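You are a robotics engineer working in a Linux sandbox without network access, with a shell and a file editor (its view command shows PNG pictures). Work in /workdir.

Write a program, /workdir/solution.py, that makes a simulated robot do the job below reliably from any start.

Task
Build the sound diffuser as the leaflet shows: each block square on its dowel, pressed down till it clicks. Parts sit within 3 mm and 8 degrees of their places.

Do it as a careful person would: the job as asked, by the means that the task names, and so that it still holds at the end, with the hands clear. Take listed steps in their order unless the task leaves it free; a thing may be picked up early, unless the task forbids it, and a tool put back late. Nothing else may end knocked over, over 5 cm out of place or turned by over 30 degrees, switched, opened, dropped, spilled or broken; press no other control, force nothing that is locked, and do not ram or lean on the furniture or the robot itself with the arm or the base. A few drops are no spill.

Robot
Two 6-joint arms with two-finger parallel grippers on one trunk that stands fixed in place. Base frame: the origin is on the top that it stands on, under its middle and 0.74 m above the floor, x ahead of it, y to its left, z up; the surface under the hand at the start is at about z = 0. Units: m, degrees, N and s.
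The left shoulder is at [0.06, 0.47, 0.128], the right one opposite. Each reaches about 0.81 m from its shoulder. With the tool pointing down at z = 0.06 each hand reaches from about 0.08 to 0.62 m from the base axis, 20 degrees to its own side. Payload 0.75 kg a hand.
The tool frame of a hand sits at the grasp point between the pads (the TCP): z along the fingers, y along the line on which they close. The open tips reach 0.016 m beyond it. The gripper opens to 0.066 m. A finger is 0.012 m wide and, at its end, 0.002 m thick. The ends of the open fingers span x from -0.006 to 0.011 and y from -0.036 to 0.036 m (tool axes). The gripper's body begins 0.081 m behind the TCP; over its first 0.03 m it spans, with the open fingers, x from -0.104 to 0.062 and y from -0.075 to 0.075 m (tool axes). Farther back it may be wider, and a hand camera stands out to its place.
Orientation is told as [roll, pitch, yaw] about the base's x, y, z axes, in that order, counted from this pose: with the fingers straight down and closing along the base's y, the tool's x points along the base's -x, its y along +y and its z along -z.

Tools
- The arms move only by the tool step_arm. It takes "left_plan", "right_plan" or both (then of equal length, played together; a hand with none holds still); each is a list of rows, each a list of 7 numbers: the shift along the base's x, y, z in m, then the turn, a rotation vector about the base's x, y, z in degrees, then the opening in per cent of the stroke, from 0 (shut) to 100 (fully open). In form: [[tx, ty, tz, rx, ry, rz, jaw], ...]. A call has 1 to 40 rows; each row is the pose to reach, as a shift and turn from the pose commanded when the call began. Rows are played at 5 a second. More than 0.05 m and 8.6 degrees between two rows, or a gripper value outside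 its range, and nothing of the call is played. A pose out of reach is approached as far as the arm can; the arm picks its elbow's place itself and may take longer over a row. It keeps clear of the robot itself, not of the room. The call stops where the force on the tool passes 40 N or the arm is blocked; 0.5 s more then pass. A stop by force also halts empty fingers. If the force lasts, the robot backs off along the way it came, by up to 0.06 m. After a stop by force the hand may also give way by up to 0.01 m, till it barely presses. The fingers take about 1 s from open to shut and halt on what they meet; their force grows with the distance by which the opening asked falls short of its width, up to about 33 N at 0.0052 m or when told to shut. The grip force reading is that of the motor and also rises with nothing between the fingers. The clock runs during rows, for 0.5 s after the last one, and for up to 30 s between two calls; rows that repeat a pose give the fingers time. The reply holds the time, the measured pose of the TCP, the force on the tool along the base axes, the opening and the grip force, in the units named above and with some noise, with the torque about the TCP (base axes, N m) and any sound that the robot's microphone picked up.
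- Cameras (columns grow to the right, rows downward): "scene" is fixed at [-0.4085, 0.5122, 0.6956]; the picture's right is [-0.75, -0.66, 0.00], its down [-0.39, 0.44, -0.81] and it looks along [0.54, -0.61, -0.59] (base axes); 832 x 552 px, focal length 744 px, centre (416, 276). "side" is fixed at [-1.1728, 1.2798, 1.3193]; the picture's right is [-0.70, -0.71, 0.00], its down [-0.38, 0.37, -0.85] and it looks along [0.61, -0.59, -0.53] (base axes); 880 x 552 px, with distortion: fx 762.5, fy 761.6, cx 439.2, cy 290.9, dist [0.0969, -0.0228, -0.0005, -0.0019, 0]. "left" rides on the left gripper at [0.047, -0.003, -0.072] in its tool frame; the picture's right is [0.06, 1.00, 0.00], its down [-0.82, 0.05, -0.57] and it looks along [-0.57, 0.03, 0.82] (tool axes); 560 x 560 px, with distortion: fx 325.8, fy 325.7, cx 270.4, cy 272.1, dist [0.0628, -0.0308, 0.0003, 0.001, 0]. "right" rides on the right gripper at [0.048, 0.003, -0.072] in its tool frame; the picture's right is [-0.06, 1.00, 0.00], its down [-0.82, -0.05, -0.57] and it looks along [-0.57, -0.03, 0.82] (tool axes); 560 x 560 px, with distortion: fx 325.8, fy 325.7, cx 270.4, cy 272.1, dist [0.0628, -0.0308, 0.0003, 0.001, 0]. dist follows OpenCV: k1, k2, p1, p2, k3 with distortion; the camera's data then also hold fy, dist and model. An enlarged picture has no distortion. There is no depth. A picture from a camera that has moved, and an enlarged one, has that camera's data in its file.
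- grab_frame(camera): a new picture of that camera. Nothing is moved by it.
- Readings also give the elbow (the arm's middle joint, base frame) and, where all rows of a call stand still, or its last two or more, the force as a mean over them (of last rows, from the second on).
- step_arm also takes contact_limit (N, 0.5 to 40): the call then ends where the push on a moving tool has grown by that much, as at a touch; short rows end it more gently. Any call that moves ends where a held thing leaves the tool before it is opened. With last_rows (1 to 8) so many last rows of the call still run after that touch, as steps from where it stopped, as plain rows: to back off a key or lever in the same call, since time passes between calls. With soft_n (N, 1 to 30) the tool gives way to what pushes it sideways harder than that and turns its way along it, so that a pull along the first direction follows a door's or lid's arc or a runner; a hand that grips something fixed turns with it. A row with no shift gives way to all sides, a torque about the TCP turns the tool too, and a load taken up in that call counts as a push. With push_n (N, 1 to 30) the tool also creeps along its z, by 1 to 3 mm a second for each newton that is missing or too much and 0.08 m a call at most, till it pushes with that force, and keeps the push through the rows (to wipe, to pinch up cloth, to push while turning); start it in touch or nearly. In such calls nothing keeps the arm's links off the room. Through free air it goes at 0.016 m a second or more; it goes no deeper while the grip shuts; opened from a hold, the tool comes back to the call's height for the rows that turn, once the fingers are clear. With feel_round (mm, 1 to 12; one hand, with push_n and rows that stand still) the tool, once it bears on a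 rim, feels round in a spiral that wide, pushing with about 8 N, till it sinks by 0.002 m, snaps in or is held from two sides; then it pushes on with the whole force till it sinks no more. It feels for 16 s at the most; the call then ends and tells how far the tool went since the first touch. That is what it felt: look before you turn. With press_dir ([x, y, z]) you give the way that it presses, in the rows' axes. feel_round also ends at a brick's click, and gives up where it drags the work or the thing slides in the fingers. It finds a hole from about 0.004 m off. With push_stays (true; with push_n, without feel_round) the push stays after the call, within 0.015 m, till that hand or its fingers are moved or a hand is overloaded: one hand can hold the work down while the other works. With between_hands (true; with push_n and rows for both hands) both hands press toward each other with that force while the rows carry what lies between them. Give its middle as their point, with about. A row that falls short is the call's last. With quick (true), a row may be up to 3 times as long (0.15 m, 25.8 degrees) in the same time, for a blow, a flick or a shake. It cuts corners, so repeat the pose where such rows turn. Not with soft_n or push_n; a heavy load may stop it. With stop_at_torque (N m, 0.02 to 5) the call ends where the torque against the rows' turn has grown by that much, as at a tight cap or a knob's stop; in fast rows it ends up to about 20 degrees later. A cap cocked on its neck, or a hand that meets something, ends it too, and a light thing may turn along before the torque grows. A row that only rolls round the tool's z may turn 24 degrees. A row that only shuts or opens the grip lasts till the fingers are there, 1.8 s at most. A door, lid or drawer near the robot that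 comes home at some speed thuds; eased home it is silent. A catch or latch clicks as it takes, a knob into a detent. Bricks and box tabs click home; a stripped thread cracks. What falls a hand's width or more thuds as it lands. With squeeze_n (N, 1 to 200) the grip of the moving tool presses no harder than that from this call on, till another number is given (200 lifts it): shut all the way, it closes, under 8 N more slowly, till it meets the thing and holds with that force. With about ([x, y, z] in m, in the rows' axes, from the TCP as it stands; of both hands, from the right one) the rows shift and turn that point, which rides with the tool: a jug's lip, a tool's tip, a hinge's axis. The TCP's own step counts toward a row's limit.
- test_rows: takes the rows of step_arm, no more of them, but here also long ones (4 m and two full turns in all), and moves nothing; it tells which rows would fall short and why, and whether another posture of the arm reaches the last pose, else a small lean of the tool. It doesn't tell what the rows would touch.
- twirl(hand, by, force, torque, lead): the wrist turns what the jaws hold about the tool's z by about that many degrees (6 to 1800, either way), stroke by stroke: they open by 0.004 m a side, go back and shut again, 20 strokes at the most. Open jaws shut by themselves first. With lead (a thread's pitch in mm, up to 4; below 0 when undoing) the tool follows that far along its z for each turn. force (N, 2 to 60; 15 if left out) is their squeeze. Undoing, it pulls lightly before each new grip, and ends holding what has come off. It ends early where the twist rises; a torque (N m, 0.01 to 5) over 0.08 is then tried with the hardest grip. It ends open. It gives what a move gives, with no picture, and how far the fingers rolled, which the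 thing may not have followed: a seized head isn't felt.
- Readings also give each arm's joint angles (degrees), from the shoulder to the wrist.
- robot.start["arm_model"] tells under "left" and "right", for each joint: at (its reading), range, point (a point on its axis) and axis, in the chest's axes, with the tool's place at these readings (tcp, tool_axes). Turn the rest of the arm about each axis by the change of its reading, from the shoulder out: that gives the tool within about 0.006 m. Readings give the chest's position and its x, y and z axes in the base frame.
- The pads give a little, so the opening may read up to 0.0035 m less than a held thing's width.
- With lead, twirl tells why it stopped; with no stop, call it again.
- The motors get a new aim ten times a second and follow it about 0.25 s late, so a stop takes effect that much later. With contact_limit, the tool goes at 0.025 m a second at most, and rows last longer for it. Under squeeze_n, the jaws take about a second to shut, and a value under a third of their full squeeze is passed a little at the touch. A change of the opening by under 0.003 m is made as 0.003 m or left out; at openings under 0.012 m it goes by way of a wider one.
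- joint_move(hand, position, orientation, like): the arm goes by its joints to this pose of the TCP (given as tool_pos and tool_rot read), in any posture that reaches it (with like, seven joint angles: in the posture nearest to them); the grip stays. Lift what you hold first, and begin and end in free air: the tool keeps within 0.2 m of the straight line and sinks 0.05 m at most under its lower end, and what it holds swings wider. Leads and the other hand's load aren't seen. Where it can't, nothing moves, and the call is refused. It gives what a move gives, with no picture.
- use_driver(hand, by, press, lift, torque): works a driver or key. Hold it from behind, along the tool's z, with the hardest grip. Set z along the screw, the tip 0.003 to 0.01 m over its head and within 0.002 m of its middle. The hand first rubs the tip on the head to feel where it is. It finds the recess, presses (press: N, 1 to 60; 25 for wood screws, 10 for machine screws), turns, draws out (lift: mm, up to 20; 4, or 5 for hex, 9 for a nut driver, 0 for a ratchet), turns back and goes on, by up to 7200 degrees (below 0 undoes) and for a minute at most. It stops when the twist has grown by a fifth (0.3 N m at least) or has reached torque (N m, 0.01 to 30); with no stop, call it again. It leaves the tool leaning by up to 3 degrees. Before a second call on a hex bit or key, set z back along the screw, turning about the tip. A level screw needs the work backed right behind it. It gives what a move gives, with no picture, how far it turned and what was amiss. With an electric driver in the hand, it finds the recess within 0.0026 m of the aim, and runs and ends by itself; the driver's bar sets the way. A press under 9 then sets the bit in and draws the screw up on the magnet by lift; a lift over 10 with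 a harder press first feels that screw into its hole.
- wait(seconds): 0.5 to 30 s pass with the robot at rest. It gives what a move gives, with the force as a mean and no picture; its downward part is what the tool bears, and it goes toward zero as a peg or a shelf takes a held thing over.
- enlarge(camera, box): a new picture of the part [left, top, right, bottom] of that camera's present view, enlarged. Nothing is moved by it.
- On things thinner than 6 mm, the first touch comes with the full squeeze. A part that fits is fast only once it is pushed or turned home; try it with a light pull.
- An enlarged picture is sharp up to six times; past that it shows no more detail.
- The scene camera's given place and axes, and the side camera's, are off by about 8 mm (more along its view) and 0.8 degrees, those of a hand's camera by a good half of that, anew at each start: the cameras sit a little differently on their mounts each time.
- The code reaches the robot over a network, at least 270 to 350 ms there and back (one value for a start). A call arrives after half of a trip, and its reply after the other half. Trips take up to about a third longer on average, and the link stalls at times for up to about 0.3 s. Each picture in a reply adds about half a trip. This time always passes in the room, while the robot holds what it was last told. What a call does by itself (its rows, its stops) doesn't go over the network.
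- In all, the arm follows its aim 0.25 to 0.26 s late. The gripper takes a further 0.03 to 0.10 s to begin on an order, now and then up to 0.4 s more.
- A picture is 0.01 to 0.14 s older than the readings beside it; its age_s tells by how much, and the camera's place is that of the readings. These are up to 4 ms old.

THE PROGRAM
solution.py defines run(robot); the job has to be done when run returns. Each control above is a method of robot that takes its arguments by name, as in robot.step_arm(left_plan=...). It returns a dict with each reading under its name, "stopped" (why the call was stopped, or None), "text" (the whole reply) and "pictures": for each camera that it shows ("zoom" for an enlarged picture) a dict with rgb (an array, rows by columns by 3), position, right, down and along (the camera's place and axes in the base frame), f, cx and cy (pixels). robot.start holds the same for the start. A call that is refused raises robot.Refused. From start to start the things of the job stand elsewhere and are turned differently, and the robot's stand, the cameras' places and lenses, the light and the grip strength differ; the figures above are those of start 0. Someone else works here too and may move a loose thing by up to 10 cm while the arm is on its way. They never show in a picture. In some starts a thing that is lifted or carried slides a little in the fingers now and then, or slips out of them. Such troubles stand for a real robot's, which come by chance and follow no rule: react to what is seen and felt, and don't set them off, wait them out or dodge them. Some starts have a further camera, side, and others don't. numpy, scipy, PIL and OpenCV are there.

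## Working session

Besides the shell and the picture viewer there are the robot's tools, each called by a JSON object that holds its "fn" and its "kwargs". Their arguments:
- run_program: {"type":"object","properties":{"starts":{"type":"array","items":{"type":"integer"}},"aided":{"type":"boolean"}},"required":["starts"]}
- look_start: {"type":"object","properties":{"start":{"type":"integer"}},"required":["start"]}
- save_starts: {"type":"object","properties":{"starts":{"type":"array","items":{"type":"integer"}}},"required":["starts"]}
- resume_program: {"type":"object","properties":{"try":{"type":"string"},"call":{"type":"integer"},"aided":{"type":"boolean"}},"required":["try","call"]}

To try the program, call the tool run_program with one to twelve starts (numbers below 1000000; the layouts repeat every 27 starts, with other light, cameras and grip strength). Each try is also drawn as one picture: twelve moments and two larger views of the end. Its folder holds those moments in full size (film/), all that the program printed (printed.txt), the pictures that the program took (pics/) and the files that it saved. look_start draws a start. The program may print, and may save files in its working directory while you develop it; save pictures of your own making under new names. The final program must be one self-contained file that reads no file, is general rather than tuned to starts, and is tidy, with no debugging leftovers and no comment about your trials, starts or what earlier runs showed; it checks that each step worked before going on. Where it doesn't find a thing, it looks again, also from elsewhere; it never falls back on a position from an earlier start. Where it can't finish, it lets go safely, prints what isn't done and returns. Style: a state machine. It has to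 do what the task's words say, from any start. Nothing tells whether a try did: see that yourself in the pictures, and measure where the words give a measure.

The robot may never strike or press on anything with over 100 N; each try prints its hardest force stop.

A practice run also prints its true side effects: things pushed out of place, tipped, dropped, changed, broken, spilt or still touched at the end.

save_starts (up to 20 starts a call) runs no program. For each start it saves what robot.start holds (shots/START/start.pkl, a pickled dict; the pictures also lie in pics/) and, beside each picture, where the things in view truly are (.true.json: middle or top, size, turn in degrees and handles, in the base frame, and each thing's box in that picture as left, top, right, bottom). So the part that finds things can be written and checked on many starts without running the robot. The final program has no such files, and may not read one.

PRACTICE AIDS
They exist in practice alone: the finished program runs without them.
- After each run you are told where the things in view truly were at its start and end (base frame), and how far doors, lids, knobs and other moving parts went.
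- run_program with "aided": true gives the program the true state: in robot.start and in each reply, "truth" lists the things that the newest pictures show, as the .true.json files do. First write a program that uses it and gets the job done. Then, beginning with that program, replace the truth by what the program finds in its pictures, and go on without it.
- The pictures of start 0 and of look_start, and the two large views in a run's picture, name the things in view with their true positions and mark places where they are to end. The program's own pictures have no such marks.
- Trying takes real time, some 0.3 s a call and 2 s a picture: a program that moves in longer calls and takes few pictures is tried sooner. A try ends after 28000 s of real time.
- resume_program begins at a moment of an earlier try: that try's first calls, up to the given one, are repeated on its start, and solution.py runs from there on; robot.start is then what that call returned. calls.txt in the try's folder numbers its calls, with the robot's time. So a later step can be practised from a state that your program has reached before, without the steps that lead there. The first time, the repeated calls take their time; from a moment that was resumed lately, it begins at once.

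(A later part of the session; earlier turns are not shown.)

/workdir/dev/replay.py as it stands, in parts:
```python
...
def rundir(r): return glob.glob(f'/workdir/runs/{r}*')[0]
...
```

```bash
cd /workdir/dev; cat src/e_plan.py
```

```text
# --------------------------------------------------------------------------------------- planning

PAD = np.array([0.0, 0.0, 0.012])       # where the fingers pinch, in the tool's frame
TAKE_GAP, LEAVE_GAP = 0.054, 0.047      # openings round a loose block and round a seated one
ROOM = 0.012                            # kept to everything on the way

Grasp = namedtuple("Grasp", "lean roll depth by_top cost")  # the lean from the block's axis, the pads' depth under its top
Hold = namedtuple("Hold", "cost pose slot")                 # pose is the block's, turned so that the grasp fits it
Move = namedtuple("Move", "block side grasp start end")


def usual_grasps(colour):
    """By the top, shallow enough to clear the neighbours on the board; or by the body, to turn a block over."""
    by_top = [Grasp(lean * DEG, 0, sink - 0.004 * np.cos(lean * DEG) - 0.011 * np.sin(lean * DEG), True, cost + abs(lean - 18) / 80)
              for lean in (10, 18, 26, 33, 40) for sink, cost in ((0.036, 0.0), (0.023, 0.15), (0.017, 0.7))]
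    by_body = [Grasp(sign * lean * DEG, 0, LENGTH[colour] * (0.38 if lean < 90 else 0.5), False, abs(lean - 48) / 150)
               for lean in (40, 48, 56, 66, 78, 90, 132) for sign in (-1, 1)]
    return list(itertools.product(SHOULDER, by_top + by_body))


def awkward_grasps(colour):
    """To get a block out of a tight place: near its ends, and with the hand tipped sideways."""
    length, hand, block = LENGTH[colour], hand_points(TAKE_GAP), Block(colour, np.eye(4))
    grasps = [Grasp(sign * lean * DEG, roll * DEG, depth, False, 0.5 + abs(roll) / 8)
              for lean in (0, 15, 30, 45, 60, 75, 90, 105, 120, 135) for sign in (-1, 1) for roll in (0, -9, 9, -18, 18)
              for depth in (0.012, length / 2, length - 0.012)]
    return [(side, grasp) for grasp in grasps for side in SHOULDER
            if (box_distances(apply(grasp_pose(colour, grasp), hand[:, :3]), [block]) > hand[:, 3]).all()]


def grasp_pose(colour, grasp):
    """The tool in the block's frame."""
    axes = tool_axes(0, grasp.lean, grasp.roll)
    return frame(axes, Z * (LENGTH[colour] / 2 - grasp.depth) - axes @ PAD)


def entry_height(board, slot):
    """How far above its seat a block clears the dowel and the neighbours."""
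    return max([DOWEL_HEIGHT, *board.neighbours(slot).values()])


def hold_cost(world, side, tool, lift, gap, boxes):
    """How awkward a tool pose is that has to be reached from lift above; None where it can't be done."""
    postures = reach(side, tool), reach(side, shift(z=lift) @ tool)
    if postures[0] is None or postures[1] is None:
        return None
    clear = world.clearance(side, postures[0], hand_points(gap), boxes)
    if clear < 0.0015 or world.clearance(side, postures[1], hand_points(gap), []) < 0.0015:
        return None
    slack = min((postures - JOINT_LOW).min(), (JOINT_HIGH - postures).min())
    twist = 0.08 * abs(postures[0][3]) + 0.04 * abs(postures[0][5])
    failed = sum(distance(pose, tool) < 0.02 and angle(pose, tool) < 13 * DEG for pose in world.mishaps[side])
    return max(0, 1 - clear / 0.01) ** 2 + 0.4 * max(0, 1 - slack / (12 * DEG)) + twist + 1.5 * failed


def holds(world, colour, pose, grasps, boxes, slot=None):
    """The ways to hold a block at this pose, by (arm, grasp)."""
    lift, gap = (0.04, TAKE_GAP) if slot is None else (entry_height(world.board, slot) + 0.008, LEAVE_GAP)
    quarters, found = [pose @ frame(rz(k * np.pi / 2)) for k in range(4)], {}
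    for side, grasp in grasps:
        if grasp.by_top and abs(pose[2, 2]) < 0.7 or not grasp.by_top and slot is not None:
            continue
        relative = grasp_pose(colour, grasp)
        for turned in quarters:
            tool = turned @ relative
            if tool[2, 2] < 0.05 and abs(tool[2, 1]) < 0.72:
                cost = hold_cost(world, side, tool, lift, gap, boxes)
                if cost is not None:
                    keep_cheaper(found, (side, grasp), Hold(cost + grasp.cost / 2, turned, slot))
    return found


def keep_cheaper(table, key, hold):
    if key not in table or hold.cost < table[key].cost:
        table[key] = hold


def spots(world, block, count, clear_of=None):
    """Free places on the table, as (cost, place): roomy ones on the block's way to the board come first."""
    taken = np.uint8(world.heights > 0)
    for box in world.boxes(block):
        GRID.fill(taken, box.corners(), 1)
    room = cv2.distanceTransform(1 - taken, cv2.DIST_L2, 5) * GRID.cell
    places = GRID.points()
    cost = sum(np.linalg.norm(places[..., :2] - pose[:2, 3], axis=2) for pose in (block.pose, world.board.pose))
    cost += 15 * np.maximum(0.08 - room, 0)
    arm_length = np.min([np.linalg.norm(places[..., :2] - shoulder[:2], axis=2) for shoulder in SHOULDER.values()], axis=0)
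    cost[(room < 0.042) | (places[..., 0] < 0.08) | (arm_length < 0.2) | (arm_length > 0.58)] = 99
    if clear_of is not None:
        cost[np.linalg.norm(places[..., :2] - clear_of.pose[:2, 3], axis=2) < 0.18] = 99
    found = []
    while len(found) < count and cost.min() < 99:
        row, column = np.unravel_index(cost.argmin(), cost.shape)
        found.append((cost[row, column], places[row, column]))
        cv2.circle(cost, (int(column), int(row)), int(0.045 / GRID.cell), 99, -1)
    return found


def rests(world, block, count, lying_too, clear_of=None):
    """Poses in which a block can be left on the table, as (cost, pose)."""
    postures = [(yaw, False) for yaw in (0, 30, 60)] + [(yaw, True) for yaw in range(0, 360, 60) if lying_too]
    rested = [(cost, resting(block.colour, place, yaw * DEG, lying))
              for cost, place in spots(world, block, count, clear_of) for yaw, lying in postures]
    boxes = world.boxes(block)
    return [(cost, other.pose) for cost, other in rested if world.has_room(other, boxes)]


def plan_move(world, block, side_in_use, thorough, clear_of=None):
    """The first move of the shortest chain that ends with the block on a dowel, or well clear of another; or None."""
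    colour, board, boxes = block.colour, world.board, world.obstacles(block)
    grasps, onward, stops = usual_grasps(colour), {}, None
    starts = holds(world, colour, block.pose, grasps, boxes)
    if thorough:
        awkward = holds(world, colour, block.pose, awkward_grasps(colour), boxes)
        starts.update(sorted(awkward.items(), key=lambda item: item[1].cost)[:4])
        grasps += [key for key in starts if key not in grasps]
    if not starts:
        return None
    if clear_of is None:
        goals = [(board.pose @ seat_pose(colour, slot), slot) for slot in board.open_slots(colour)]
    else:
        goals = [(pose, None) for _, pose in rests(world, block, 6, True, clear_of)]
    for pose, slot in goals:
        for key, hold in holds(world, colour, pose, grasps, boxes, slot).items():
            keep_cheaper(onward, key, hold)
    for _ in range(5 if thorough else 2):
        choices = [(starts[key].cost + onward[key].cost + 0.15 * (key[0] != side_in_use), key) for key in starts if key in onward]
        if choices:
            key = min(choices)[1]
            return Move(block, *key, starts[key], onward[key])
        if stops is None:
            stops = [(cost, holds(world, colour, pose, grasps, boxes))
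                     for cost, pose in rests(world, block, 20 if thorough else 7, thorough)]
        before = dict(onward)
        for cost, ways in stops:
            rest = min([ways[key].cost + before[key].cost for key in ways if key in before], default=None)
            for key, hold in ways.items() if rest is not None else ():
                keep_cheaper(onward, key, hold._replace(cost=2 + cost + rest + hold.cost))
    return None


def waypoints(side, start, goal):
    """Postures to go by: above and behind either end, and with the arm tucked in, where the wrist can turn."""
    found = []
    for q in (start, goal):
        pose, inward = forward(side, q), rz(q[0]) @ -X
        found += [reach(side, shift(*(inward * drawn + Z * rise)) @ pose)
                  for rise in (0.03, 0.06, 0.1, 0.15, 0.21) for drawn in (0, 0.04, 0.1, -0.04)]
        found += [reach(side, shift(z=rise) @ pose @ shift(z=-0.07)) for rise in (0.01, 0.06)]
        found += [np.array([turn, *np.multiply(tuck, DEG), q[5]])
                  for turn in (q[0], 0.75 * q[0], (start[0] + goal[0]) / 2, -30 * DEG * OUTWARD[side])
                  for tuck in ((-15, 105, 0, 85), (-3, 85, 0, 70))]
        found += list(np.clip(q + np.random.default_rng(0).normal((0, -10, -10, 0, 0, 0), 14, (16, 6)) * DEG, JOINT_LOW, JOINT_HIGH))
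    return [q for q in found if q is not None]


def find_way(world, side, start, goal, points, boxes):
    """The shortest path by waypoints that keeps clear of everything; it may be as tight as its ends near them."""
    ends = []
    for q in (start, goal):
        clear = world.clearances(side, q, points, boxes)
        ends.append((forward(side, q), np.minimum(clear, max(clear.min(), 0.002)) - 0.002))

    def free(q):
        tool = forward(side, q)
        needed = np.minimum(*(least + 0.1 * distance(tool, end) for end, least in ends))
        return (world.clearances(side, q, points, boxes) > np.minimum(needed, ROOM)).all()

    @functools.lru_cache(maxsize=None)
    def free_leg(a, b):
        count = 2 * len(swing(side, nodes[a], nodes[b]))
        coarse_first = sorted(range(1, count), key=lambda k: -(k & -k))
        return all(free(nodes[a] + (nodes[b] - nodes[a]) * k / count) for k in coarse_first)

    nodes = [start, goal]
    if not free_leg(0, 1):
        nodes += [q for q in waypoints(side, start, goal) if free(q)]
    costs = np.array([[effort(a, b) + 0.1 for b in nodes] for a in nodes])
    while True:
        lengths, before = dijkstra(costs, indices=1, return_predecessors=True)
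        if np.isinf(lengths[0]):
            raise NoWay(f"no free way for the {side} arm")
        legs = [(0, before[0])]
        while legs[-1][1] != 1:
            legs.append((legs[-1][1], before[legs[-1][1]]))
        blocked = next((leg for leg in legs if not free_leg(*leg)), None)
        if blocked is None:
            return [q for a, b in legs for q in [*swing(side, nodes[a], nodes[b]), nodes[b]]]
        costs[blocked] = costs[blocked[::-1]] = np.inf


def vantages(world, arm, target, distances, leans=(-10, 5, 20), rolls=(0,)):
    """Postures from which the arm's camera sees a point."""
    points, boxes, found = hand_points(arm.gap), world.obstacles(), []
    for yaw, lean, roll, away in itertools.product(range(0, 360, 30), leans, rolls, distances):
        q = reach(arm.side, arm.looking(target, away, tool_axes(yaw * DEG, lean * DEG, roll * DEG)), 3 * DEG)
        if q is not None and world.clearance(arm.side, q, points, boxes) > 0.025:
            found.append(q)
    return found


def effort(start, goal):
    return float(np.linalg.norm((goal - start) * [2, 1.5, 1, 1, 1, 0.5]))
```

```bash
cd /workdir/dev; sed -n 1,260p src/f_job.py
```

```text
# ---------------------------------------------------------------------------------------- the job

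SURVEY = ((0.10, 0.03), (0.13, 0.22), (0.30, 0.26), (0.30, 0.46), (0.52, 0.46), (0.57, 0.29), (0.48, 0.08))  # x, y outward
IN_HAND = np.array([0.8 * DEG, 2 * DEG, 0.8 * DEG, 0.002, 0.001, 0.002])        # how far a held block may be off
AIMS = [radius * np.array([np.cos(2.4 * k), np.sin(2.4 * k)])                   # for the hole, in a widening spiral
        for k, radius in enumerate(0.0007 * np.sqrt(np.maximum(np.arange(16) - 1, 0)))]
PUSHES = (0, 18, 24, 30, 35)                                                    # N
SIGHTINGS = 8                                                                   # of the board, to calibrate an arm
PATIENCE = 48                                                                   # steps and troubles spent on one block


def percent(gap):
    return 100 * gap / STROKE


class Job:
    """The state machine: each state is a method that returns the next one."""

    def __init__(self, robot):
        self.robot = robot
        self.arms = {side: Arm(robot, side) for side in SHOULDER}
        self.arm = self.arms["left"]
        self.world = World()
        self.surveyed = False
        self.views = []         # of the survey or the search under way
        self.move = None        # the move under way
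        self.held = None        # the pose of its block in the tool's frame, while that is in the fingers
        self.place = None       # where a trouble came up that hasn't been looked into yet
        self.tries = 0          # since the last block went home

    def run(self):
        faults = (Trouble, self.robot.Refused, np.linalg.LinAlgError)
        state = self.begin
        while state is not None and self.tries < PATIENCE + 8:
            try:
                state = state()
            except faults as trouble:
                print(f"{state.__name__}: {trouble}")
                self.tries += 1
                state = self.recover
        if self.held is not None:
            with contextlib.suppress(*faults):
                self.abandon()
        left = [f"{len(self.world.board.open_slots(colour))} {colour}" for colour in LENGTH if self.world.board.open_slots(colour)]
        print(f"Not done: {', '.join(left)} blocks are still to be fitted." if left else "All blocks are pressed home.")

    # -------------------------------------------------------------------------------------- moving

    def tool_points(self):
        """The hand and what it holds, as rows of point and margin."""
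        points = hand_points(self.arm.gap)
        if self.held is None:
            return points
        return np.vstack([points, np.pad(apply(self.held, LATTICE * self.move.block.half), ((0, 0), (0, 1)))])

    def obstacles(self):
        return self.world.obstacles(None if self.held is None else self.move.block)

    def height(self):
        """Of the lowest point of the hand and what it holds."""
        return apply(self.arm.pose, self.tool_points()[:, :3])[:, 2].min()

    def posture(self, tool):
        """Joint angles for a tool pose that the move under way needs."""
        arm, world = self.arm, self.world
        q = reach(arm.side, tool, -5 * DEG)
        if q is None or world.clearance(arm.side, q, hand_points(arm.gap), world.obstacles(self.move.block)) < -0.002:
            raise Trouble(f"the {arm.side} hand can't get to where the {self.move.block.colour} block needs it")
        return q

    def travel(self, goal):
        self.arm.follow(find_way(self.world, self.arm.side, self.arm.q, goal, self.tool_points(), self.obstacles()))

    def rise(self):
        """Goes straight up till everything on the table is below, as far as the arm reaches and has room."""
        arm, points = self.arm, self.tool_points()
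        least = np.minimum(self.world.clearances(arm.side, arm.q, points, []), 0.002) - 0.004

        def possible(q):
            return q[2] > JOINT_LOW[2] - 6 * DEG and q[4] > 4 * DEG and (self.world.clearances(arm.side, q, points, []) > least).all()

        path = straight(arm.side, arm.pose, shift(z=max(0.15 - self.height(), 0)) @ arm.pose, 0.012)
        arm.follow([arm.q, *itertools.takewhile(possible, path)])
        arm.resync()

    def parking(self, side):
        return solve(side, frame(tool_axes(0), (0.3, 0.44 * OUTWARD[side], 0.24)))

    def use(self, side):
        """Makes this the arm at work, with the other one out of the way."""
        if side != self.arm.side:
            self.travel(self.parking(self.arm.side))
            self.arm = self.arms[side]

    def tool_for(self, block_pose):
        return block_pose @ inverse(self.held)

    def over_seat(self, height, aside=(0, 0)):
        """The tool pose that has the held block this far above its seat."""
        board, end = self.world.board.pose, self.move.end
        quarter = round(heading(board[:3, :3].T @ end.pose[:3, 0]) / (np.pi / 2))
        return self.tool_for(board @ seat_pose(self.move.block.colour, end.slot) @ frame(rz(quarter * np.pi / 2), (*aside, height)))

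    def foot(self):
        return self.held @ shift(z=-self.move.block.half[2])

    def foot_offset(self):
        """Where the held block's hole is, from the foot of its dowel."""
        return (inverse(self.world.board.pose @ slot_pose(self.move.end.slot)) @ self.arm.pose @ self.foot())[:3, 3]

    def feel_way(self, level, aside, tolerance):
        """Lowers the block lightly past a level at which it may catch, aiming anew till it gets by."""
        arm, drift = self.arm, np.zeros(2)
        for aim in aside + AIMS:
            arm.line(self.over_seat(level + 0.003, aim - drift), 0.008)
            self.sight()
            arm.settle(self.over_seat(level + 0.002, aim - drift), tolerance, self.foot(), 3)
            arm.line(self.over_seat(level - 0.009, aim - drift), 0.003)
            offset = self.foot_offset()
            if offset[2] < level - 0.0045:
                return
            drift = np.clip(drift + 0.4 * (offset[:2] - aim), -0.002, 0.002)
        raise Trouble(f"the {self.move.block.colour} block doesn't go down")

    def bear_down(self, tool, point):
        """Presses harder step by step, till there is a click."""
        for first, force in zip(PUSHES, PUSHES[1:]):
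            if not self.arm.clicked:
                self.arm.push(tool, point, force, first)

    def note_seated(self):
        self.world.seat(self.move.block, self.move.end.slot)
        self.tries = 0

    def let_go(self, gap):
        """Opens the fingers and lifts them off the block."""
        self.arm.grip(percent(gap))
        self.held = None
        self.arm.line(shift(z=self.move.grasp.depth + 0.024) @ self.arm.pose, 0.012)

    def abandon(self):
        """Lowers the held block till it rests on something, and leaves it there."""
        arm = self.arm
        arm.play(straight(arm.side, arm.pose, shift(z=-self.height()) @ arm.pose, 0.005), contact_limit=8)
        self.let_go(TAKE_GAP)

    # ------------------------------------------------------------------------------------- looking

    def look(self):
        view = self.arm.view(self.world.tone)
        self.world.tone = view.table
        return view

    def look_from(self, postures):
        """A view from the first of these postures that the arm gets to; None if there is none."""
        for q in postures[:5]:
            with contextlib.suppress(NoWay):
                self.travel(q)
                return self.look()
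        return None

    def look_at(self, target, distances, unlike=(), leans=(-10, 5, 20)):
        """A view of a point from a handy place, away from where the given views were taken."""
        def cost(q):
            eye = forward(self.arm.side, q) @ self.arm.mount
            return effort(self.arm.q, q) - 25 * min([0.15, *(distance(eye, view.pose) for view in unlike)])

        return self.look_from(sorted(vantages(self.world, self.arm, target, distances, leans), key=cost))

    def collect(self, targets, distances=(0.27, 0.32)):
        """Adds a view of each of these points to the views."""
        for target in targets:
            view = self.look_at(np.array(target), distances, self.views[-4:])
            self.views += [view] if view else []

    def sweep(self):
        """Views of the table's half on the side of the arm at work."""
        self.collect([(x, y * OUTWARD[self.arm.side], 0.02) for x, y in SURVEY])

    def find_board(self, radius, turn):
        """Looks for the board this far round its last pose; returns the view that shows it, or None."""
        board, tried = self.world.board, []
        for aside in (0 * X, -0.08 * X, 0.08 * X, 0.12 * Y, -0.12 * Y):
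            view = self.look_at(board.pose[:3, 3] + aside, (0.36,), tried, leans=(5, 20, 35))
            if view:
                tried.append(view)
                fit = board.search(view, radius, turn, self.world.blocks)
                if fit.support > 0.6 and fit.count > 90:
                    board.pose = fit.pose
                    return view
        return None

    def check_board(self, view):
        """Corrects the board's pose by a view; tells whether the view showed it where it was expected."""
        fit = self.world.board.refit(view, self.world.blocks)
        if fit.support > 0.5 and fit.count > 20:
            self.world.board.pose = fit.pose
        return self.world.board.pose is fit.pose

    def relocate(self, view, block):
        """Corrects a loose block's pose, and which end has the hole, by a close view."""
        others = self.world.boxes(block)
        fit = max((fit_block(view, block, spread(0.7, 5, 4, 2), radii, others) for radii in ((8, 4, 2), (24, 12, 6, 3, 2))),
                  key=lambda fit: fit.support)
        if fit.support < 0.55 or fit.count < 12:
            raise Trouble(f"the {block.colour} block isn't where it was")
        block.pose, block.hole = fit.pose, min(block.hole, 2)
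        block.add_evidence(2 * hole_evidence(view, block, others))

    def check_grip(self):
        if not self.arm.holds():
            raise Trouble(f"the {self.move.block.colour} block has left the fingers")

    def check_hold(self, *other_guesses):
        """Measures how the block sits in the fingers; returns the view, or None if that doesn't show it."""
        self.check_grip()
        view, block = self.look(), self.move.block
        others = self.world.boxes(block)

        def fit_from(pose, radii):
            return fit_block(view, Block(block.colour, pose), IN_HAND, radii, others, held=True)

        best = max((fit_from(view.tool @ held, (6, 3, 2)) for held in (self.held, *other_guesses)), key=lambda fit: fit.support)
        if best.support < 0.7:
            for turn, slide in itertools.product((0, -6, 6, -14, 14, -26, 26), (0, 0.004, 0.009, -0.004)):
                slipped = shift(z=-slide) @ view.tool @ frame(ry(turn * DEG), PAD) @ shift(*-PAD) @ self.held
                fit = fit_from(slipped, (12, 6, 3, 2))
                best = fit if fit.support > best.support + 0.08 else best
        if best.support > 0.5:
            self.held = inverse(view.tool) @ best.pose
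        block.pose = view.tool @ self.held
        return view if best.support > 0.5 else None

    def sight(self):
        """Measures the held block and the board in one picture."""
        view = self.check_hold()
        if view is None:
            raise Trouble(f"can't see how the {self.move.block.colour} block sits in the fingers")
        if not self.check_board(view):
            raise Trouble("the board isn't where it was")
        self.posture(self.over_seat(0.004))

    # ---------------------------------------------------------------------------- states: the start

    def begin(self):
        for self.arm in self.arms.values():
            self.arm.resync()
            self.travel(self.parking(self.arm.side))
        return self.study

    def study(self):
        """Each arm finds the board, calibrates itself on it, and looks over its half of the table."""
        world = self.world = World()
        sightings, self.views = [], []
        for side in sorted(self.arms, key=lambda side: side != self.arm.side):
            self.use(side)
            view = self.find_board(0.2, np.pi / 2)
            postures = vantages(world, self.arm, world.board.pose[:3, 3], (0.25, 0.32, 0.4), (-5, 10, 25, 40), (-25, 0, 25))
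            tried, wanted = [], len(sightings) + SIGHTINGS
            while view and len(tried) < 2 * SIGHTINGS:
```

```bash
cd /workdir/dev; sed -n 260,520p src/f_job.py
```

```text
            while view and len(tried) < 2 * SIGHTINGS:
                tried.append(self.arm.q)
                self.views.append(view)
                fit = world.board.search(view, 0.06, 10 * DEG)
                if fit.support > 0.6 and fit.count > 60:
                    sightings.append((view, inverse(view.pose) @ fit.pose))
                    misfits = calibrate(self.arms, world.board, sightings)
                if len(sightings) == wanted:
                    break
                postures.sort(key=lambda q: 0.3 * effort(self.arm.q, q) - min(effort(q, old) for old in tried))
                view = self.look_from(postures)
            if len(sightings) < wanted or np.sort(misfits)[-3] > 12:
                raise Trouble(f"the {side} arm's views of the board are too few or don't agree")
            self.sweep()
        return self.survey

    def survey(self):
        """Finds the blocks in those views and maps everything else."""
        world = self.world
        for view in self.views:
            self.arms[view.side].locate(view)
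        world.find_blocks(self.views)
        world.carve(self.views)
        self.surveyed, self.views = True, []
        self.place = world.board.pose[:3, 3] if world.missing() else None
        return self.choose

    # ------------------------------------------------------------------------- states: one move

    def choose(self):
        """Takes up the leaflet's first step that isn't done, with the block that is easiest to get."""
        world = self.world
        colours = [colour for colour in LENGTH if world.board.open_slots(colour)]
        if not colours or self.tries >= PATIENCE:
            return self.finish
        self.tries += 1
        if self.place is not None:
            return self.search
        blocks = [block for block in world.blocks if block.colour == colours[0]]
        blocks.sort(key=lambda block: (block.failures, block.pose[2, 2] < 0.9, distance(block.pose, self.arm.pose)))
        options = [(block, thorough, None) for thorough in (False, True) for block in blocks]
        crowding = [(other, True, block) for block in blocks for other in world.blocks if 0 < distance(other.pose, block.pose) < 0.16]
        for block, thorough, clear_of in options + sorted(crowding, key=lambda option: distance(option[0].pose, option[2].pose)):
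            self.move = plan_move(world, block, self.arm.side, thorough, clear_of)
            if self.move:
                return self.approach if block.hole >= 1 or abs(block.pose[2, 2]) > 0.7 else self.peek
        raise Trouble(f"no way to take a {colours[0]} block" if blocks else f"no {colours[0]} block in sight")

    def peek(self):
        """Looks at an end of a lying block, to learn which one has the hole."""
        block = self.move.block
        self.use(self.move.side)

        def cost(q):
            eye = forward(self.arm.side, q) @ self.arm.mount
            end, size = nearer_end(eye, block)
            sight_line = np.linspace(apply(block.pose, Z * end * block.half[2]), eye[:3, 3], 20)
            screened = box_distances(sight_line, self.world.boxes(block)).min() < 0.008
            return effort(self.arm.q, q) - 300 * min(size, 0.03) + 20 * screened

        view = self.look_from(sorted(vantages(self.world, self.arm, block.pose[:3, 3], (0.18, 0.24), (10, 22, 34)), key=cost))
        block.hole = max(block.hole, 1)
        if view:
            self.relocate(view, block)
            block.hole = max(block.hole, 1)
        return self.choose

    def approach(self):
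        """Looks at the block from just short of the grasp; after a failure, from elsewhere."""
        world, (block, side, grasp, start, _) = self.world, self.move
        self.use(side)
        self.arm.resync()
        self.arm.jaw = percent(TAKE_GAP)
        tool = start.pose @ grasp_pose(block.colour, grasp)
        stands = [reach(side, shift(z=up) @ tool @ shift(z=-back)) for up in (0.015, 0.035, 0.06) for back in (0.065, 0.045)]
        stands = [q for q in stands if q is not None and world.clearance(side, q, hand_points(TAKE_GAP), world.obstacles()) > 0.006]
        view = self.look_from(stands if block.failures % 3 < 2 else []) or self.look_at(block.pose[:3, 3], (0.16, 0.2, 0.26))
        if view is None:
            raise Trouble(f"no view of the {block.colour} block")
        before = block.pose
        self.relocate(view, block)
        if world.forget([view]):
            raise Trouble("a block has been moved")
        if distance(block.pose, before) > 0.008 or angle(block.pose, before) > 10 * DEG:
            return self.choose
        self.move = self.move._replace(start=start._replace(pose=block.pose @ inverse(before) @ start.pose))
        return self.take

    def take(self):
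        arm, (block, _, grasp, start, end) = self.arm, self.move
        relative = grasp_pose(block.colour, grasp)
        tool = start.pose @ relative
        self.travel(self.posture(shift(z=0.038) @ tool))
        arm.line(tool, 0.012)
        if arm.settle(tool, 0.0013, tries=3) > 0.004:
            raise Trouble("something is in the fingers' way")
        arm.grip(SHUT)
        if not arm.holds():
            raise Trouble(f"missed the {block.colour} block")
        as_it_lay = inverse(arm.pose) @ start.pose
        square = frame(tool_axes(0, grasp.lean).T, as_it_lay[:3, 3] * [1, 0, 1])
        self.held = frame(ry(difference(as_it_lay, square)[1]) @ square[:3, :3], square[:3, 3])
        arm.clicked = False
        arm.line(shift(z=0.035) @ tool, 0.012)
        self.check_hold(as_it_lay)
        return self.set_down if end.slot is None else self.line_up

    def set_down(self):
        """Rests the block on the table, the way that the next grasp needs."""
        arm, block, end = self.arm, self.move.block, self.move.end
        self.travel(self.posture(shift(z=0.025) @ self.tool_for(end.pose)))
        self.check_hold()
        tool = self.tool_for(end.pose)
        self.posture(tool)
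        arm.line(shift(z=0.005) @ tool, 0.01)
        arm.line(shift(z=-0.0015) @ tool, 0.003)
        self.check_grip()
        block.pose = frame(end.pose[:3, :3], (*(arm.pose @ self.held)[:2, 3], end.pose[2, 3]))
        self.let_go(TAKE_GAP + 0.006)
        return self.choose

    def line_up(self):
        """Brings the block over its dowel."""
        self.travel(self.posture(self.over_seat(entry_height(self.world.board, self.move.end.slot) + 0.012)))
        self.sight()
        return self.enter

    def enter(self):
        """Lowers the block in between its neighbours, past the top of each and shying away from them."""
        around = self.world.board.neighbours(self.move.end.slot)
        for level in sorted(set(around.values()), reverse=True):
            crowd = np.array([(0, 0), *(way for way, height in around.items() if height >= level)])
            self.feel_way(level, -0.0015 * (crowd.max(0) + crowd.min(0)), 0.001)
        return self.insert

    def insert(self):
        """Gets the dowel into the hole."""
        self.arm.clicked = False
        self.feel_way(DOWEL_HEIGHT, np.zeros(2), 0.0007)
        return self.press

    def press(self):
        self.bear_down(self.over_seat(0), self.foot())
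        return self.release

    def release(self):
        """Lets go of a block that is on its dowel: lifted now, it might take the board along."""
        self.move.block.pose = self.arm.pose @ self.held
        if self.arm.clicked:
            self.note_seated()
        self.held = None
        self.arm.follow([self.arm.q])
        self.let_go(LEAVE_GAP)
        return self.choose if self.arm.clicked else self.tamp

    def tamp(self):
        """Presses a block that hasn't clicked yet with the shut fingertips."""
        arm, world, block, slot = self.arm, self.world, self.move.block, self.move.end.slot
        top, tip = apply(world.board.pose @ slot_pose(slot), Z * LENGTH[block.colour]), shift(0.011, 0, TIP)
        tools = [frame(tool_axes(yaw * DEG, lean * DEG), top) @ inverse(tip) for yaw in range(0, 360, 30) for lean in (5, 15, 28)]
        costs = [hold_cost(world, arm.side, tool, 0.04, 0, world.obstacles(block)) for tool in tools]
        tool = min(zip(costs, tools), key=lambda pair: np.inf if pair[0] is None else pair[0])[1]
        arm.grip(SHUT)
        self.travel(self.posture(shift(z=0.03) @ tool))
        arm.settle(shift(z=0.018) @ tool, 0.0015, tip, 3)
        arm.line(tool, 0.003)
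        self.bear_down(tool, tip)
        home = arm.clicked or abs((arm.pose @ tip)[2, 3] - top[2]) < 0.0015
        if home:
            self.note_seated()
        arm.line(shift(z=0.04) @ tool, 0.012)
        arm.grip(percent(TAKE_GAP))
        if not home:
            raise Trouble(f"the {block.colour} block doesn't click")
        return self.choose

    # ---------------------------------------------------------------------------- states: troubles

    def recover(self):
        """Notes what went wrong and gets the hand clear."""
        arm, world, move = self.arm, self.world, self.move
        if self.held is not None and arm.clicked and move.end.slot is not None:
            return self.release
        self.place = arm.pose[:3, 3]
        if move:
            move.block.failures += 1
            hold = move.start if self.held is None else move.end
            world.mishaps[move.side].append(hold.pose @ grasp_pose(move.block.colour, move.grasp))
            self.place = move.block.pose[:3, 3] if self.held is None else self.place
        if self.held is not None and not arm.holds():
            world.blocks.remove(move.block)
            self.held = None
        if self.held is None:
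            arm.grip(max(arm.jaw, percent(LEAVE_GAP)))
        self.rise()
        if not self.surveyed:
            return self.begin if self.tries < 6 else self.finish
        return self.choose if self.held is None else self.put_back

    def put_back(self):
        """Rests the held block on the table, on whichever face is easiest."""
        arm, world, (block, _, _, start, _) = self.arm, self.world, self.move
        self.check_hold()
        boxes, ends = world.obstacles(block), []
        for cost, place in [(0, start.pose[:3, 3]), *spots(world, block, 8)]:
            for yaw, lying in itertools.product(np.arange(0, 360, 30) * DEG, (False, True)):
                rested = resting(block.colour, place, yaw, lying)
                for quarter in range(4 if lying else 1) if world.has_room(rested, boxes) else ():
                    pose = rested.pose @ frame(rz(quarter * np.pi / 2))
                    awkward = hold_cost(world, arm.side, self.tool_for(pose), 0.04, TAKE_GAP, boxes)
                    if awkward is not None:
                        ends.append(Hold(cost + awkward + lying, pose, None))
        if not ends:
            raise Trouble(f"no room to put the {block.colour} block down")
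        self.move = self.move._replace(end=min(ends, key=lambda end: end.cost))
        return self.set_down

    def search(self):
        """Looks round the place of the trouble, and then all over the table, till everything is accounted for."""
        world, suspect = self.world, self.move and self.move.block
        place, self.place, self.views, self.move = (*self.place[:2], 0.03), None, [], None
        view = self.find_board(0.11, 30 * DEG)
        if view:
            self.check_board(view)
        self.collect([place] * 4, (0.24, 0.3))
        world.forget(self.views, suspect)
        for side in (None, *sorted(self.arms, key=lambda side: side != self.arm.side)):
            if side:
                self.use(side)
                self.sweep()
                world.forget(self.views)
            world.find_blocks(self.views)
            world.find_fallen(self.views)
            if not world.missing():
                break
        self.views = []
        return self.choose

    def finish(self):
        self.move = None
        self.travel(self.parking(self.arm.side))
        return None


def run(robot):
    Job(robot).run()
```

```bash
cd /workdir/dev; cat replay.py trace.py e4.py stop.py w.py t8.py t19.py hm.py; ls ../runs | tail -30; for d in ../runs/020_*; do echo $d $(grep -h -e blocks -e misfit $d/trace.txt | tail -2 | cut -c1-200); done
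```

```text
"""replay(run, upto, own=True): runs the program on recorded replies; returns its namespace."""
import pickle,cv2,os,glob,numpy as np
class Replay:
    class Refused(Exception): pass
    def __init__(s,d,upto,hook=None):
        s.f=open(d+'/rec.pkl','rb');s.n=0;s.t=0;s.upto=upto;s.start=s._get()[2];s.dev=0
    def _get(s):
        name,kw,r=pickle.load(s.f)
        if isinstance(r,dict): r['pictures']={k:{**p,'rgb':cv2.imdecode(p['rgb'],1)} for k,p in r['pictures'].items()}
        return name,kw,r
    def __getattr__(s,name):
        def call(**kw):
            s.n+=1
            if s.n>s.upto: raise SystemExit
            try: n,k,r=s._get()
            except EOFError: raise SystemExit
            if n!=name: print('diverged at',s.n,n,name);raise SystemExit
            if isinstance(r,str): raise s.Refused(r)
            s.t=r.get('time_s',s.t);s.last=r;return r
        return call
def rundir(r): return glob.glob(f'/workdir/runs/{r}*')[0]
def replay(r,upto=10**9,own=True,pre=None):
    d=rundir(r);ns={}
    src=open(d+'/solution.py').read() if own else ''.join(open(f).read() for f in sorted(glob.glob('/workdir/dev/src/*.py')))+open('/workdir/dev/trace.py').read()
    open('/tmp/replayed.py','w').write(src);exec(compile(src,'/tmp/replayed.py','exec'),ns);os.makedirs('/tmp/rp',exist_ok=True);cwd=os.getcwd();os.chdir('/tmp/rp')
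    if pre: pre(ns)
    ns['run'](Replay(d,upto));os.chdir(cwd);return ns
def records(r):
    R=Replay(rundir(r),0);n=0
    yield 0,'start',{},R.start
    while True:
        try: e=R._get()
        except EOFError: return
        n+=1;yield (n,*e)


# ---- dev tracing (not part of the final file)
import pickle as _pk, time as _tm, builtins as _bi, traceback as _tb, os as _os
_U=np.array([57.3]*3+[1000]*3)
class _Rec:
    def __init__(s,robot):
        s._r=robot;s.start=robot.start;s.Refused=robot.Refused;s.f=open('rec.pkl','wb');s.n=0;s.t=0;s._put('start',{},robot.start)
    def _put(s,name,kw,r):
        if isinstance(r,dict): r={**r,'pictures':{k:{**p,'rgb':cv2.imencode('.png',p['rgb'])[1]} for k,p in r['pictures'].items()}}
        _pk.dump((name,kw,r),s.f);s.f.flush()
    def __getattr__(s,name):
        def call(**kw):
            s.n+=1
            try: r=getattr(s._r,name)(**kw)
            except s.Refused as e: s._put(name,kw,str(e));raise
            s._put(name,kw,r);s.t=r.get('time_s',s.t)
            h=[l for l in r['text'].split('\n') if l.startswith('heard')]
            if h or r['stopped']: _log('   <',name,h,r['stopped'])
            return r
        return call
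_R=None;_LF=None;_JOB=None;_STOP=globals().get('_STOP')
def _log(*a):
    with np.printoptions(precision=1,suppress=True,linewidth=200):
        _bi.print(f'[{_R.n} {_R.t:.0f}]',*[round(x,2) if isinstance(x,float) else x for x in a],file=_LF,flush=True)
def print(*a):
    _log('!!',*a);_bi.print(f'[{_R.n}]',*[str(x)[:70] for x in a])
def _wrap(cls,name,after=None,before=None):
    f=getattr(cls,name)
    def g(self,*a,**k):
        b=before(self,*a,**k) if before else None
        r=f(self,*a,**k)
        if after: after(self,r,b,*a,**k)
        return r
    g.__name__=name;setattr(cls,name,g)
def _bl(b): return f'{b.colour} {np.round(b.pose[:3,3]*1e3).astype(int)} z{np.round(b.pose[:3,2],2)} yaw{heading(b.pose[:3,2] if abs(b.pose[2,2])<.7 else b.pose[:3,0])/DEG:.0f} h{b.hole:.1f}'
def _chosen(j,r,b):
    m=j.move
    if r in(j.approach,j.peek): _log('MOVE',_bl(m.block),m.side,f'lean{m.grasp.lean/DEG:.0f} d{m.grasp.depth*1e3:.0f}',round(m.start.cost,2),round(m.end.cost,2),m.end.slot,m.end.pose[:3,3]*1e3,f'cpu{_tm.process_time():.0f}')
def _studied(j,r,b):
    for s,a in j.arms.items(): _log(s,a.offsets/DEG,difference(a.mount,a.given_mount)*_U)
    _log('board',j.world.board.pose[:3,3]*1e3,heading(j.world.board.pose[:3,0])/DEG,'blocks',len(j.world.blocks))
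    for x in j.world.blocks: _log('  ',_bl(x))
    _pk.dump(([(x.colour,x.pose,x.hole) for x in j.world.blocks],j.world.board.pose,j.world.heights),open('world.pkl','wb'))
    if _STOP=='study': raise SystemExit
def _searched(j,r,b): _log('SEARCHED missing',j.world.missing(),'new',[_bl(x) for x in j.world.blocks if x not in b],'gone',[_bl(x) for x in b if x not in j.world.blocks])
_FITS=[]
def _fitted(f,r,b,view,guess,parts,*a,**k): _FITS.append((f,))
def _last(n):
    fs=_FITS[n:];best=max(fs,key=lambda e:e[0].support)[0] if fs else None;del _FITS[:]
    return f'fits{len(fs)} sup{best.support:.2f} n{best.count}' if fs else ''
def _install():
    _wrap(Fit,'__init__',_fitted)
    _wrap(Job,'choose',_chosen);_wrap(Job,'survey',_studied);_wrap(Job,'search',_searched,lambda j:list(j.world.blocks));_wrap(Job,'tamp',lambda j,r,b:_log('TAMPED',j.arm.clicked))
    _wrap(Board,'search',lambda B,f,b,v,*a:_log(' search',v.side,f'{f.support:.2f}/{f.count}',f.pose[:3,3]*1e3,heading(f.pose[:3,0])/DEG))
    _c=calibrate
    def cal(*a):
        m=_c(*a)
        if len(m)%8==0: _log('misfit',m)
        return m
    globals()['calibrate']=cal
    _wrap(Job,'check_hold',lambda j,r,b:_log(' hold',_last(b[0]),difference(j.held,b[1])*_U),lambda j:(len(_FITS),j.held))
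    _wrap(Job,'check_board',lambda j,r,b,*a:_log(' board',_last(b[0]),difference(j.world.board.pose,b[1])*_U),lambda j,*a:(len(_FITS),j.world.board.pose))
    _wrap(Job,'relocate',lambda j,r,b,v,k:_log(' seen',_last(max(len(_FITS)-2,0)),difference(k.pose,b)*_U,round(k.hole,1)),lambda j,v,k:k.pose)
    _wrap(Job,'foot_offset',lambda j,r,b:_log('   foot',r*1e3))
    _wrap(Arm,'settle',lambda a,r,b,*x,**k:_log('   settle',_R.n-b,r*1e3),lambda a,*x,**k:_R.n)
    _wrap(Arm,'push',lambda a,r,b,p,q,f,*x:_log('   push',f,a.reply[a.side+'_wrist_force'],(a.pose@q-p@q)[:3,3]*1e3))
def run(robot):
    global _R,_LF,_JOB
    _R=robot if type(robot).__name__=='Replay' else _Rec(robot);_LF=open('trace.txt','w');_install();_JOB=Job(_R)
    try: _JOB.run()
    except SystemExit: pass
    except Exception: _log(_tb.format_exc());_bi.print(_tb.format_exc()[-500:])
    _bi.print('seated',len(_JOB.world.board.seated),'cpu',round(_tm.process_time()))


_op=Job.press
def _press(self):
    r=_op(self)
    if self.arm.clicked:
        self.arm.follow([self.arm.q]);held,B=self.held,self.world.board.pose
        with contextlib.suppress(Trouble):
            self.sight();_log('SEATED',self.move.block.colour,self.foot_offset()*1e3,(self.world.board.pose[:3,:3].T@self.arm.pose[:3,0]).round(1))
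        self.held,self.world.board.pose=held,B
    return r
_press.__name__='press';Job.press=_press
_STOP='study'
from lib import *
from replay import rundir
def load(r):
    bl,B,h=pickle.load(open(rundir(r)+'/world.pkl','rb'))
    w=World();w.board=Board(B);w.blocks=[Block(c,p) for c,p,_ in bl]
    for b,(_,_,ho) in zip(w.blocks,bl): b.hole=ho
    h=h.copy();h[abs(h-.3)<1e-3]=.11;w.chart(h);return w
from w import *
def simulate(w,verbose=True):
    side='left';n=0;t0=time.time()
    for colour in LENGTH:
        while True:
            blocks=[b for b in w.blocks if b.colour==colour]
            if not blocks: break
            blocks.sort(key=lambda b:(b.pose[2,2]<.9,))
            m=None
            for th,b in itertools.product((False,True),blocks):
                m=plan_move(w,b,side,th)
                if m: break
            if not m:
                print('   STUCK',[(b.colour,b.pose[:3,3].round(3)) for b in blocks])
                for b in blocks: w.blocks.remove(b)
                break
            n+=1;side=m.side
            if verbose: print(colour,(b.pose[:3,3]*1e3).round(),m.side,round(m.grasp.lean/DEG),round(m.grasp.roll/DEG),round(m.grasp.depth*1e3),round(m.start.cost,2),round(m.end.cost,2),m.end.slot,(m.end.pose[:3,3]*1e3).round(),th)
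            if m.end.slot is None: b.pose=m.end.pose
            else:
                w.blocks.remove(b);w.board.seated[m.end.slot]=Box(colour,seat_pose(colour,m.end.slot),b.half)
            if n>70: print('LOOP');return
    print('moves',n,'seated',len(w.board.seated),'time',round(time.time()-t0))
if __name__=='__main__':
  for r in sys.argv[1:]: simulate(load(r),len(sys.argv)==2)
from w import *
def why(r,colour,xy):
    w=load(r);b=min((b for b in w.blocks if b.colour==colour),key=lambda b:np.linalg.norm(b.pose[:2,3]-xy))
    order=list(LENGTH);w.blocks=[x for x in w.blocks if x is b or order.index(x.colour)>order.index(colour)]
    for s in SLOTS:
        c=LEAFLET[s[0]][s[1]]
        if order.index(c)<order.index(colour): w.board.seated[s]=Block(c,seat_pose(c,s))
    print(r,b.pose[:3,3],b.pose[:3,2]);out=[];P=hand_points(TAKE_GAP);boxes=w.obstacles(b)
    for side,g in usual_grasps(colour)+awkward_grasps(colour):
        if g.by_top: continue
        for k in range(4):
            tool=b.pose@frame(rz(k*np.pi/2))@grasp_pose(colour,g)
            if tool[2,2]<.05 and abs(tool[2,1])<.72 and (q:=reach(side,tool)) is not None and reach(side,shift(z=.04)@tool) is not None:
                c=w.clearances(side,q,P,boxes);i=c.argmin();out.append((round(c[i]*1e3,1),side,round(g.lean/DEG),round(g.roll/DEG),round(g.depth*1e3),i if i<4 else (P[i-4,:3]*1e3).round(),(apply(tool,P[i-4,:3])*1e3).round(),round(w.clearance(side,q,P,[])*1e3)))
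    for o in sorted(out,key=lambda o:-o[0])[:5]: print('  ',*o)
    return w
if __name__=='__main__':
  why('019_start0','teal',(.48,-.01));why('019_start2','red',(.11,-.34));why('019_start3','brown',(.49,-.06))
from lib import *
from replay import rundir
def hmap(heights,boxes,sc=2):
    im=cv2.applyColorMap(np.uint8(np.sqrt(np.clip(heights/.3,0,1))*255),cv2.COLORMAP_VIRIDIS)[...,::-1].copy();im[heights>.9]=90
    im=cv2.resize(im,None,fx=sc,fy=sc,interpolation=0)
    col=dict(cream=(255,240,200),yellow=(255,200,0),red=(255,40,40),teal=(0,220,220),brown=(160,90,40),wood=(220,170,110),brass=(255,255,0))
    for b in boxes:
        c=(b.corners()[:,1::-1]-GRID.low[::-1])/GRID.cell*sc+sc/2;cv2.polylines(im,[cv2.convexHull(c.astype('i4'))],True,col[b.colour],1)
    return im[::-1,::-1].copy()
if __name__=='__main__':
    ims=[]
    for r in sys.argv[1:]:
        bl,B,h=pickle.load(open(rundir(r)+'/world.pkl','rb'));ims.append(hmap(h,[Block(c,p) for c,p,_ in bl]+Board(B).boxes()))
    sheet(ims,2)
014_start7
015_start0
015_start14
015_start16
015_start7
016_start0
016_start14
016_start7
017_start1
017_start14
017_start7
018_start1
019_start0
019_start1
019_start14
019_start2
019_start3
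019_start7
020_start1
020_start10
020_start11
020_start12
020_start13
020_start15
020_start17
020_start4
020_start5
020_start6
020_start8
020_start9
../runs/020_start1 [55 152] misfit [2. 2.5 1.8 2.7 2.3 1.4 1.7 1.1 2.9 4.7 4.7 0.6 2.6 2.2 6.7 2. ] [69 179] board [252. 36.7 27. ] 90.86 blocks 20
../runs/020_start10 [55 151] misfit [1.6 2.6 3. 2.4 4.7 4.1 1.6 1.5 2.9 2.5 1.3 5.8 2.8 2.2 3.2 4.6] [69 174] board [321.6 10.6 27. ] -90.38 blocks 20
../runs/020_start11 [54 147] misfit [1.7 2. 1.6 2.9 1.5 2.7 3.4 1.2 2.2 2.5 3.1 1.8 4.9 5.8 2.3 3.3] [68 171] board [326.4 58.4 27. ] -90.12 blocks 20
../runs/020_start12 [51 128] misfit [3.3 2.9 2.9 3. 2.4 4.5 2.6 3.3 1.4 2.1 4.3 3.1 3.6 2.3 3.3 1.3] [65 153] board [360.1 63.7 27. ] -98.01 blocks 20
../runs/020_start13 [53 136] misfit [1.3 3.2 2.6 3.2 1. 1.6 2.9 2.7 1.9 1.7 4.1 2.1 3.4 1.6 2. 4.2] [67 162] board [384.6 -67.9 27. ] 97.55 blocks 20
../runs/020_start15 [52 135] misfit [1. 1.8 2.2 2.9 2.1 4.3 1.2 2.7 2.1 2.8 4.3 2.6 2.2 2. 1.3 3. ] [66 164] board [385.2 16.4 27. ] 89.15 blocks 20
../runs/020_start17 [57 155] misfit [2.8 3.3 3. 4. 4.4 2.1 3.2 3.4 2.1 3.9 5.7 4.2 3. 1.8 2. 1.4] [71 180] board [284.7 62.2 27. ] -89.38 blocks 20
../runs/020_start4 [54 145] misfit [1.6 2.8 1.6 2.2 2.6 1.7 1.4 2.5 1.7 2.3 2.6 4.3 2.6 2. 2. 2.4] [68 169] board [273.8 60.4 27. ] -89.73 blocks 20
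../runs/020_start5 [53 141] misfit [2.4 1.9 2.9 2.8 1.5 2.7 1.3 4.6 3.2 2.1 2.1 3.4 3.1 2. 2. 5.4] [67 167] board [323. 60. 27.] -89.66 blocks 20
../runs/020_start6 [54 141] misfit [0.9 1.9 6.2 7.6 3.4 1.9 3.7 1.6 1.3 0.8 1.3 0.7 2.1 2.3 4.3 4.4] [68 164] board [276.7 9.8 27. ] -90.45 blocks 20
../runs/020_start8 [57 151] misfit [1.8 3.2 3.2 1.5 2.1 2.8 3.8 2.7 1.4 3.2 3.3 2. 1.6 3.1 2.4 3.5] [71 176] board [328.2 8.7 27. ] -90.13 blocks 20
../runs/020_start9 [54 138] misfit [1.4 1.8 2.1 2. 1.7 2.3 0.9 1.1 1.2 1.8 1.2 0.7 2.7 1. 2.4 2.4] [68 160] board [323.7 6.6 27. ] -90.29 blocks 20
```

```bash
cd /workdir/dev; pkill -f mem.txt; sort -n /tmp/mem.txt | tail -1
python3 - <<'E'
import re
s=open('replay.py').read()
s=s.replace("def rundir(r): return glob.glob(f'/workdir/runs/{r}*')[0]","def rundir(r): return sorted(glob.glob(f'/workdir/runs/{r}*'),key=len)[0]")
open('replay.py','w').write(s)
s=open('w.py').read()
s=s.replace("h=h.copy();h[abs(h-.3)<1e-3]=.11;","h=h.copy()\n    if r<'020': h[abs(h-.3)<1e-3]=.11\n    ")
open('w.py','w').write(s)
E
cat lib.py; python3 hm.py 020_start1 020_start4 020_start5 020_start6 020_start8 020_start9
(for s in 1 4 5 6 8 9; do echo == $s; python3 t8.py 020_start$s | grep -e STUCK -e moves -e LOOP; done > /tmp/a.txt &
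for s in 10 11 12 13 15 17; do echo == $s; python3 t8.py 020_start$s | grep -e STUCK -e moves -e LOOP; done > /tmp/b.txt; wait); sleep 5; cat /tmp/a.txt /tmp/b.txt
```

```text
2525
import glob,pickle,sys,time,os
for _f in sorted(glob.glob('/workdir/dev/src/*.py')): exec(compile(open(_f).read(),_f,'exec'))
np.set_printoptions(precision=2,suppress=True,linewidth=170)
U=np.array([57.3]*3+[1000]*3)
def draw(v,boxes=(),dowels=(),sc=1,text='',gamma=1):
    im=cv2.resize(v.rgb,None,fx=sc,fy=sc,interpolation=cv2.INTER_CUBIC).clip(0,255)
    im=(255*(im/255)**gamma).astype('u1')
    rows=[box_edges(v,b) for b in boxes]+([g[1] for g in dowel_edges(v,dowels)] if len(dowels) else [])
    for E in rows:
        for u in v.project(E[:,:3]):
            if abs(u).max()<5000: cv2.circle(im,tuple(int(x) for x in ((u+.5)*sc-.5)*16),14,(255,0,255),-1,cv2.LINE_AA,4)
    cs,_=cv2.findContours(v.fingers.astype('u1'),0,1);cv2.drawContours(im,[(c*sc).astype('i4') for c in cs],-1,(0,120,255))
    cv2.putText(im,text,(5,im.shape[0]-8),0,.6,(255,255,255),2)
    return im
def sheet(ims,n=3,f='/workdir/m.png'):
    ims=list(ims)
    while len(ims)%n: ims.append(ims[0]*0)
    cv2.imwrite(f,np.vstack([np.hstack(ims[i:i+n]) for i in range(0,len(ims),n)])[...,::-1])
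== 1
moves 42 seated 20 time 82
== 4
moves 44 seated 20 time 91
== 5
moves 41 seated 20 time 97
== 6
moves 36 seated 20 time 30
== 8
   STUCK [('red', array([ 0.22, -0.15,  0.02]))]
moves 37 seated 19 time 48
== 9
   STUCK [('cream', array([ 0.17, -0.39,  0.01]))]
moves 37 seated 19 time 51
== 10
moves 40 seated 20 time 66
== 11
   STUCK [('cream', array([0.12, 0.36, 0.02]))]
moves 37 seated 19 time 54
== 12
moves 37 seated 20 time 37
== 13
moves 39 seated 20 time 57
== 15
moves 38 seated 20 time 49
== 17
moves 41 seated 20 time 81
```

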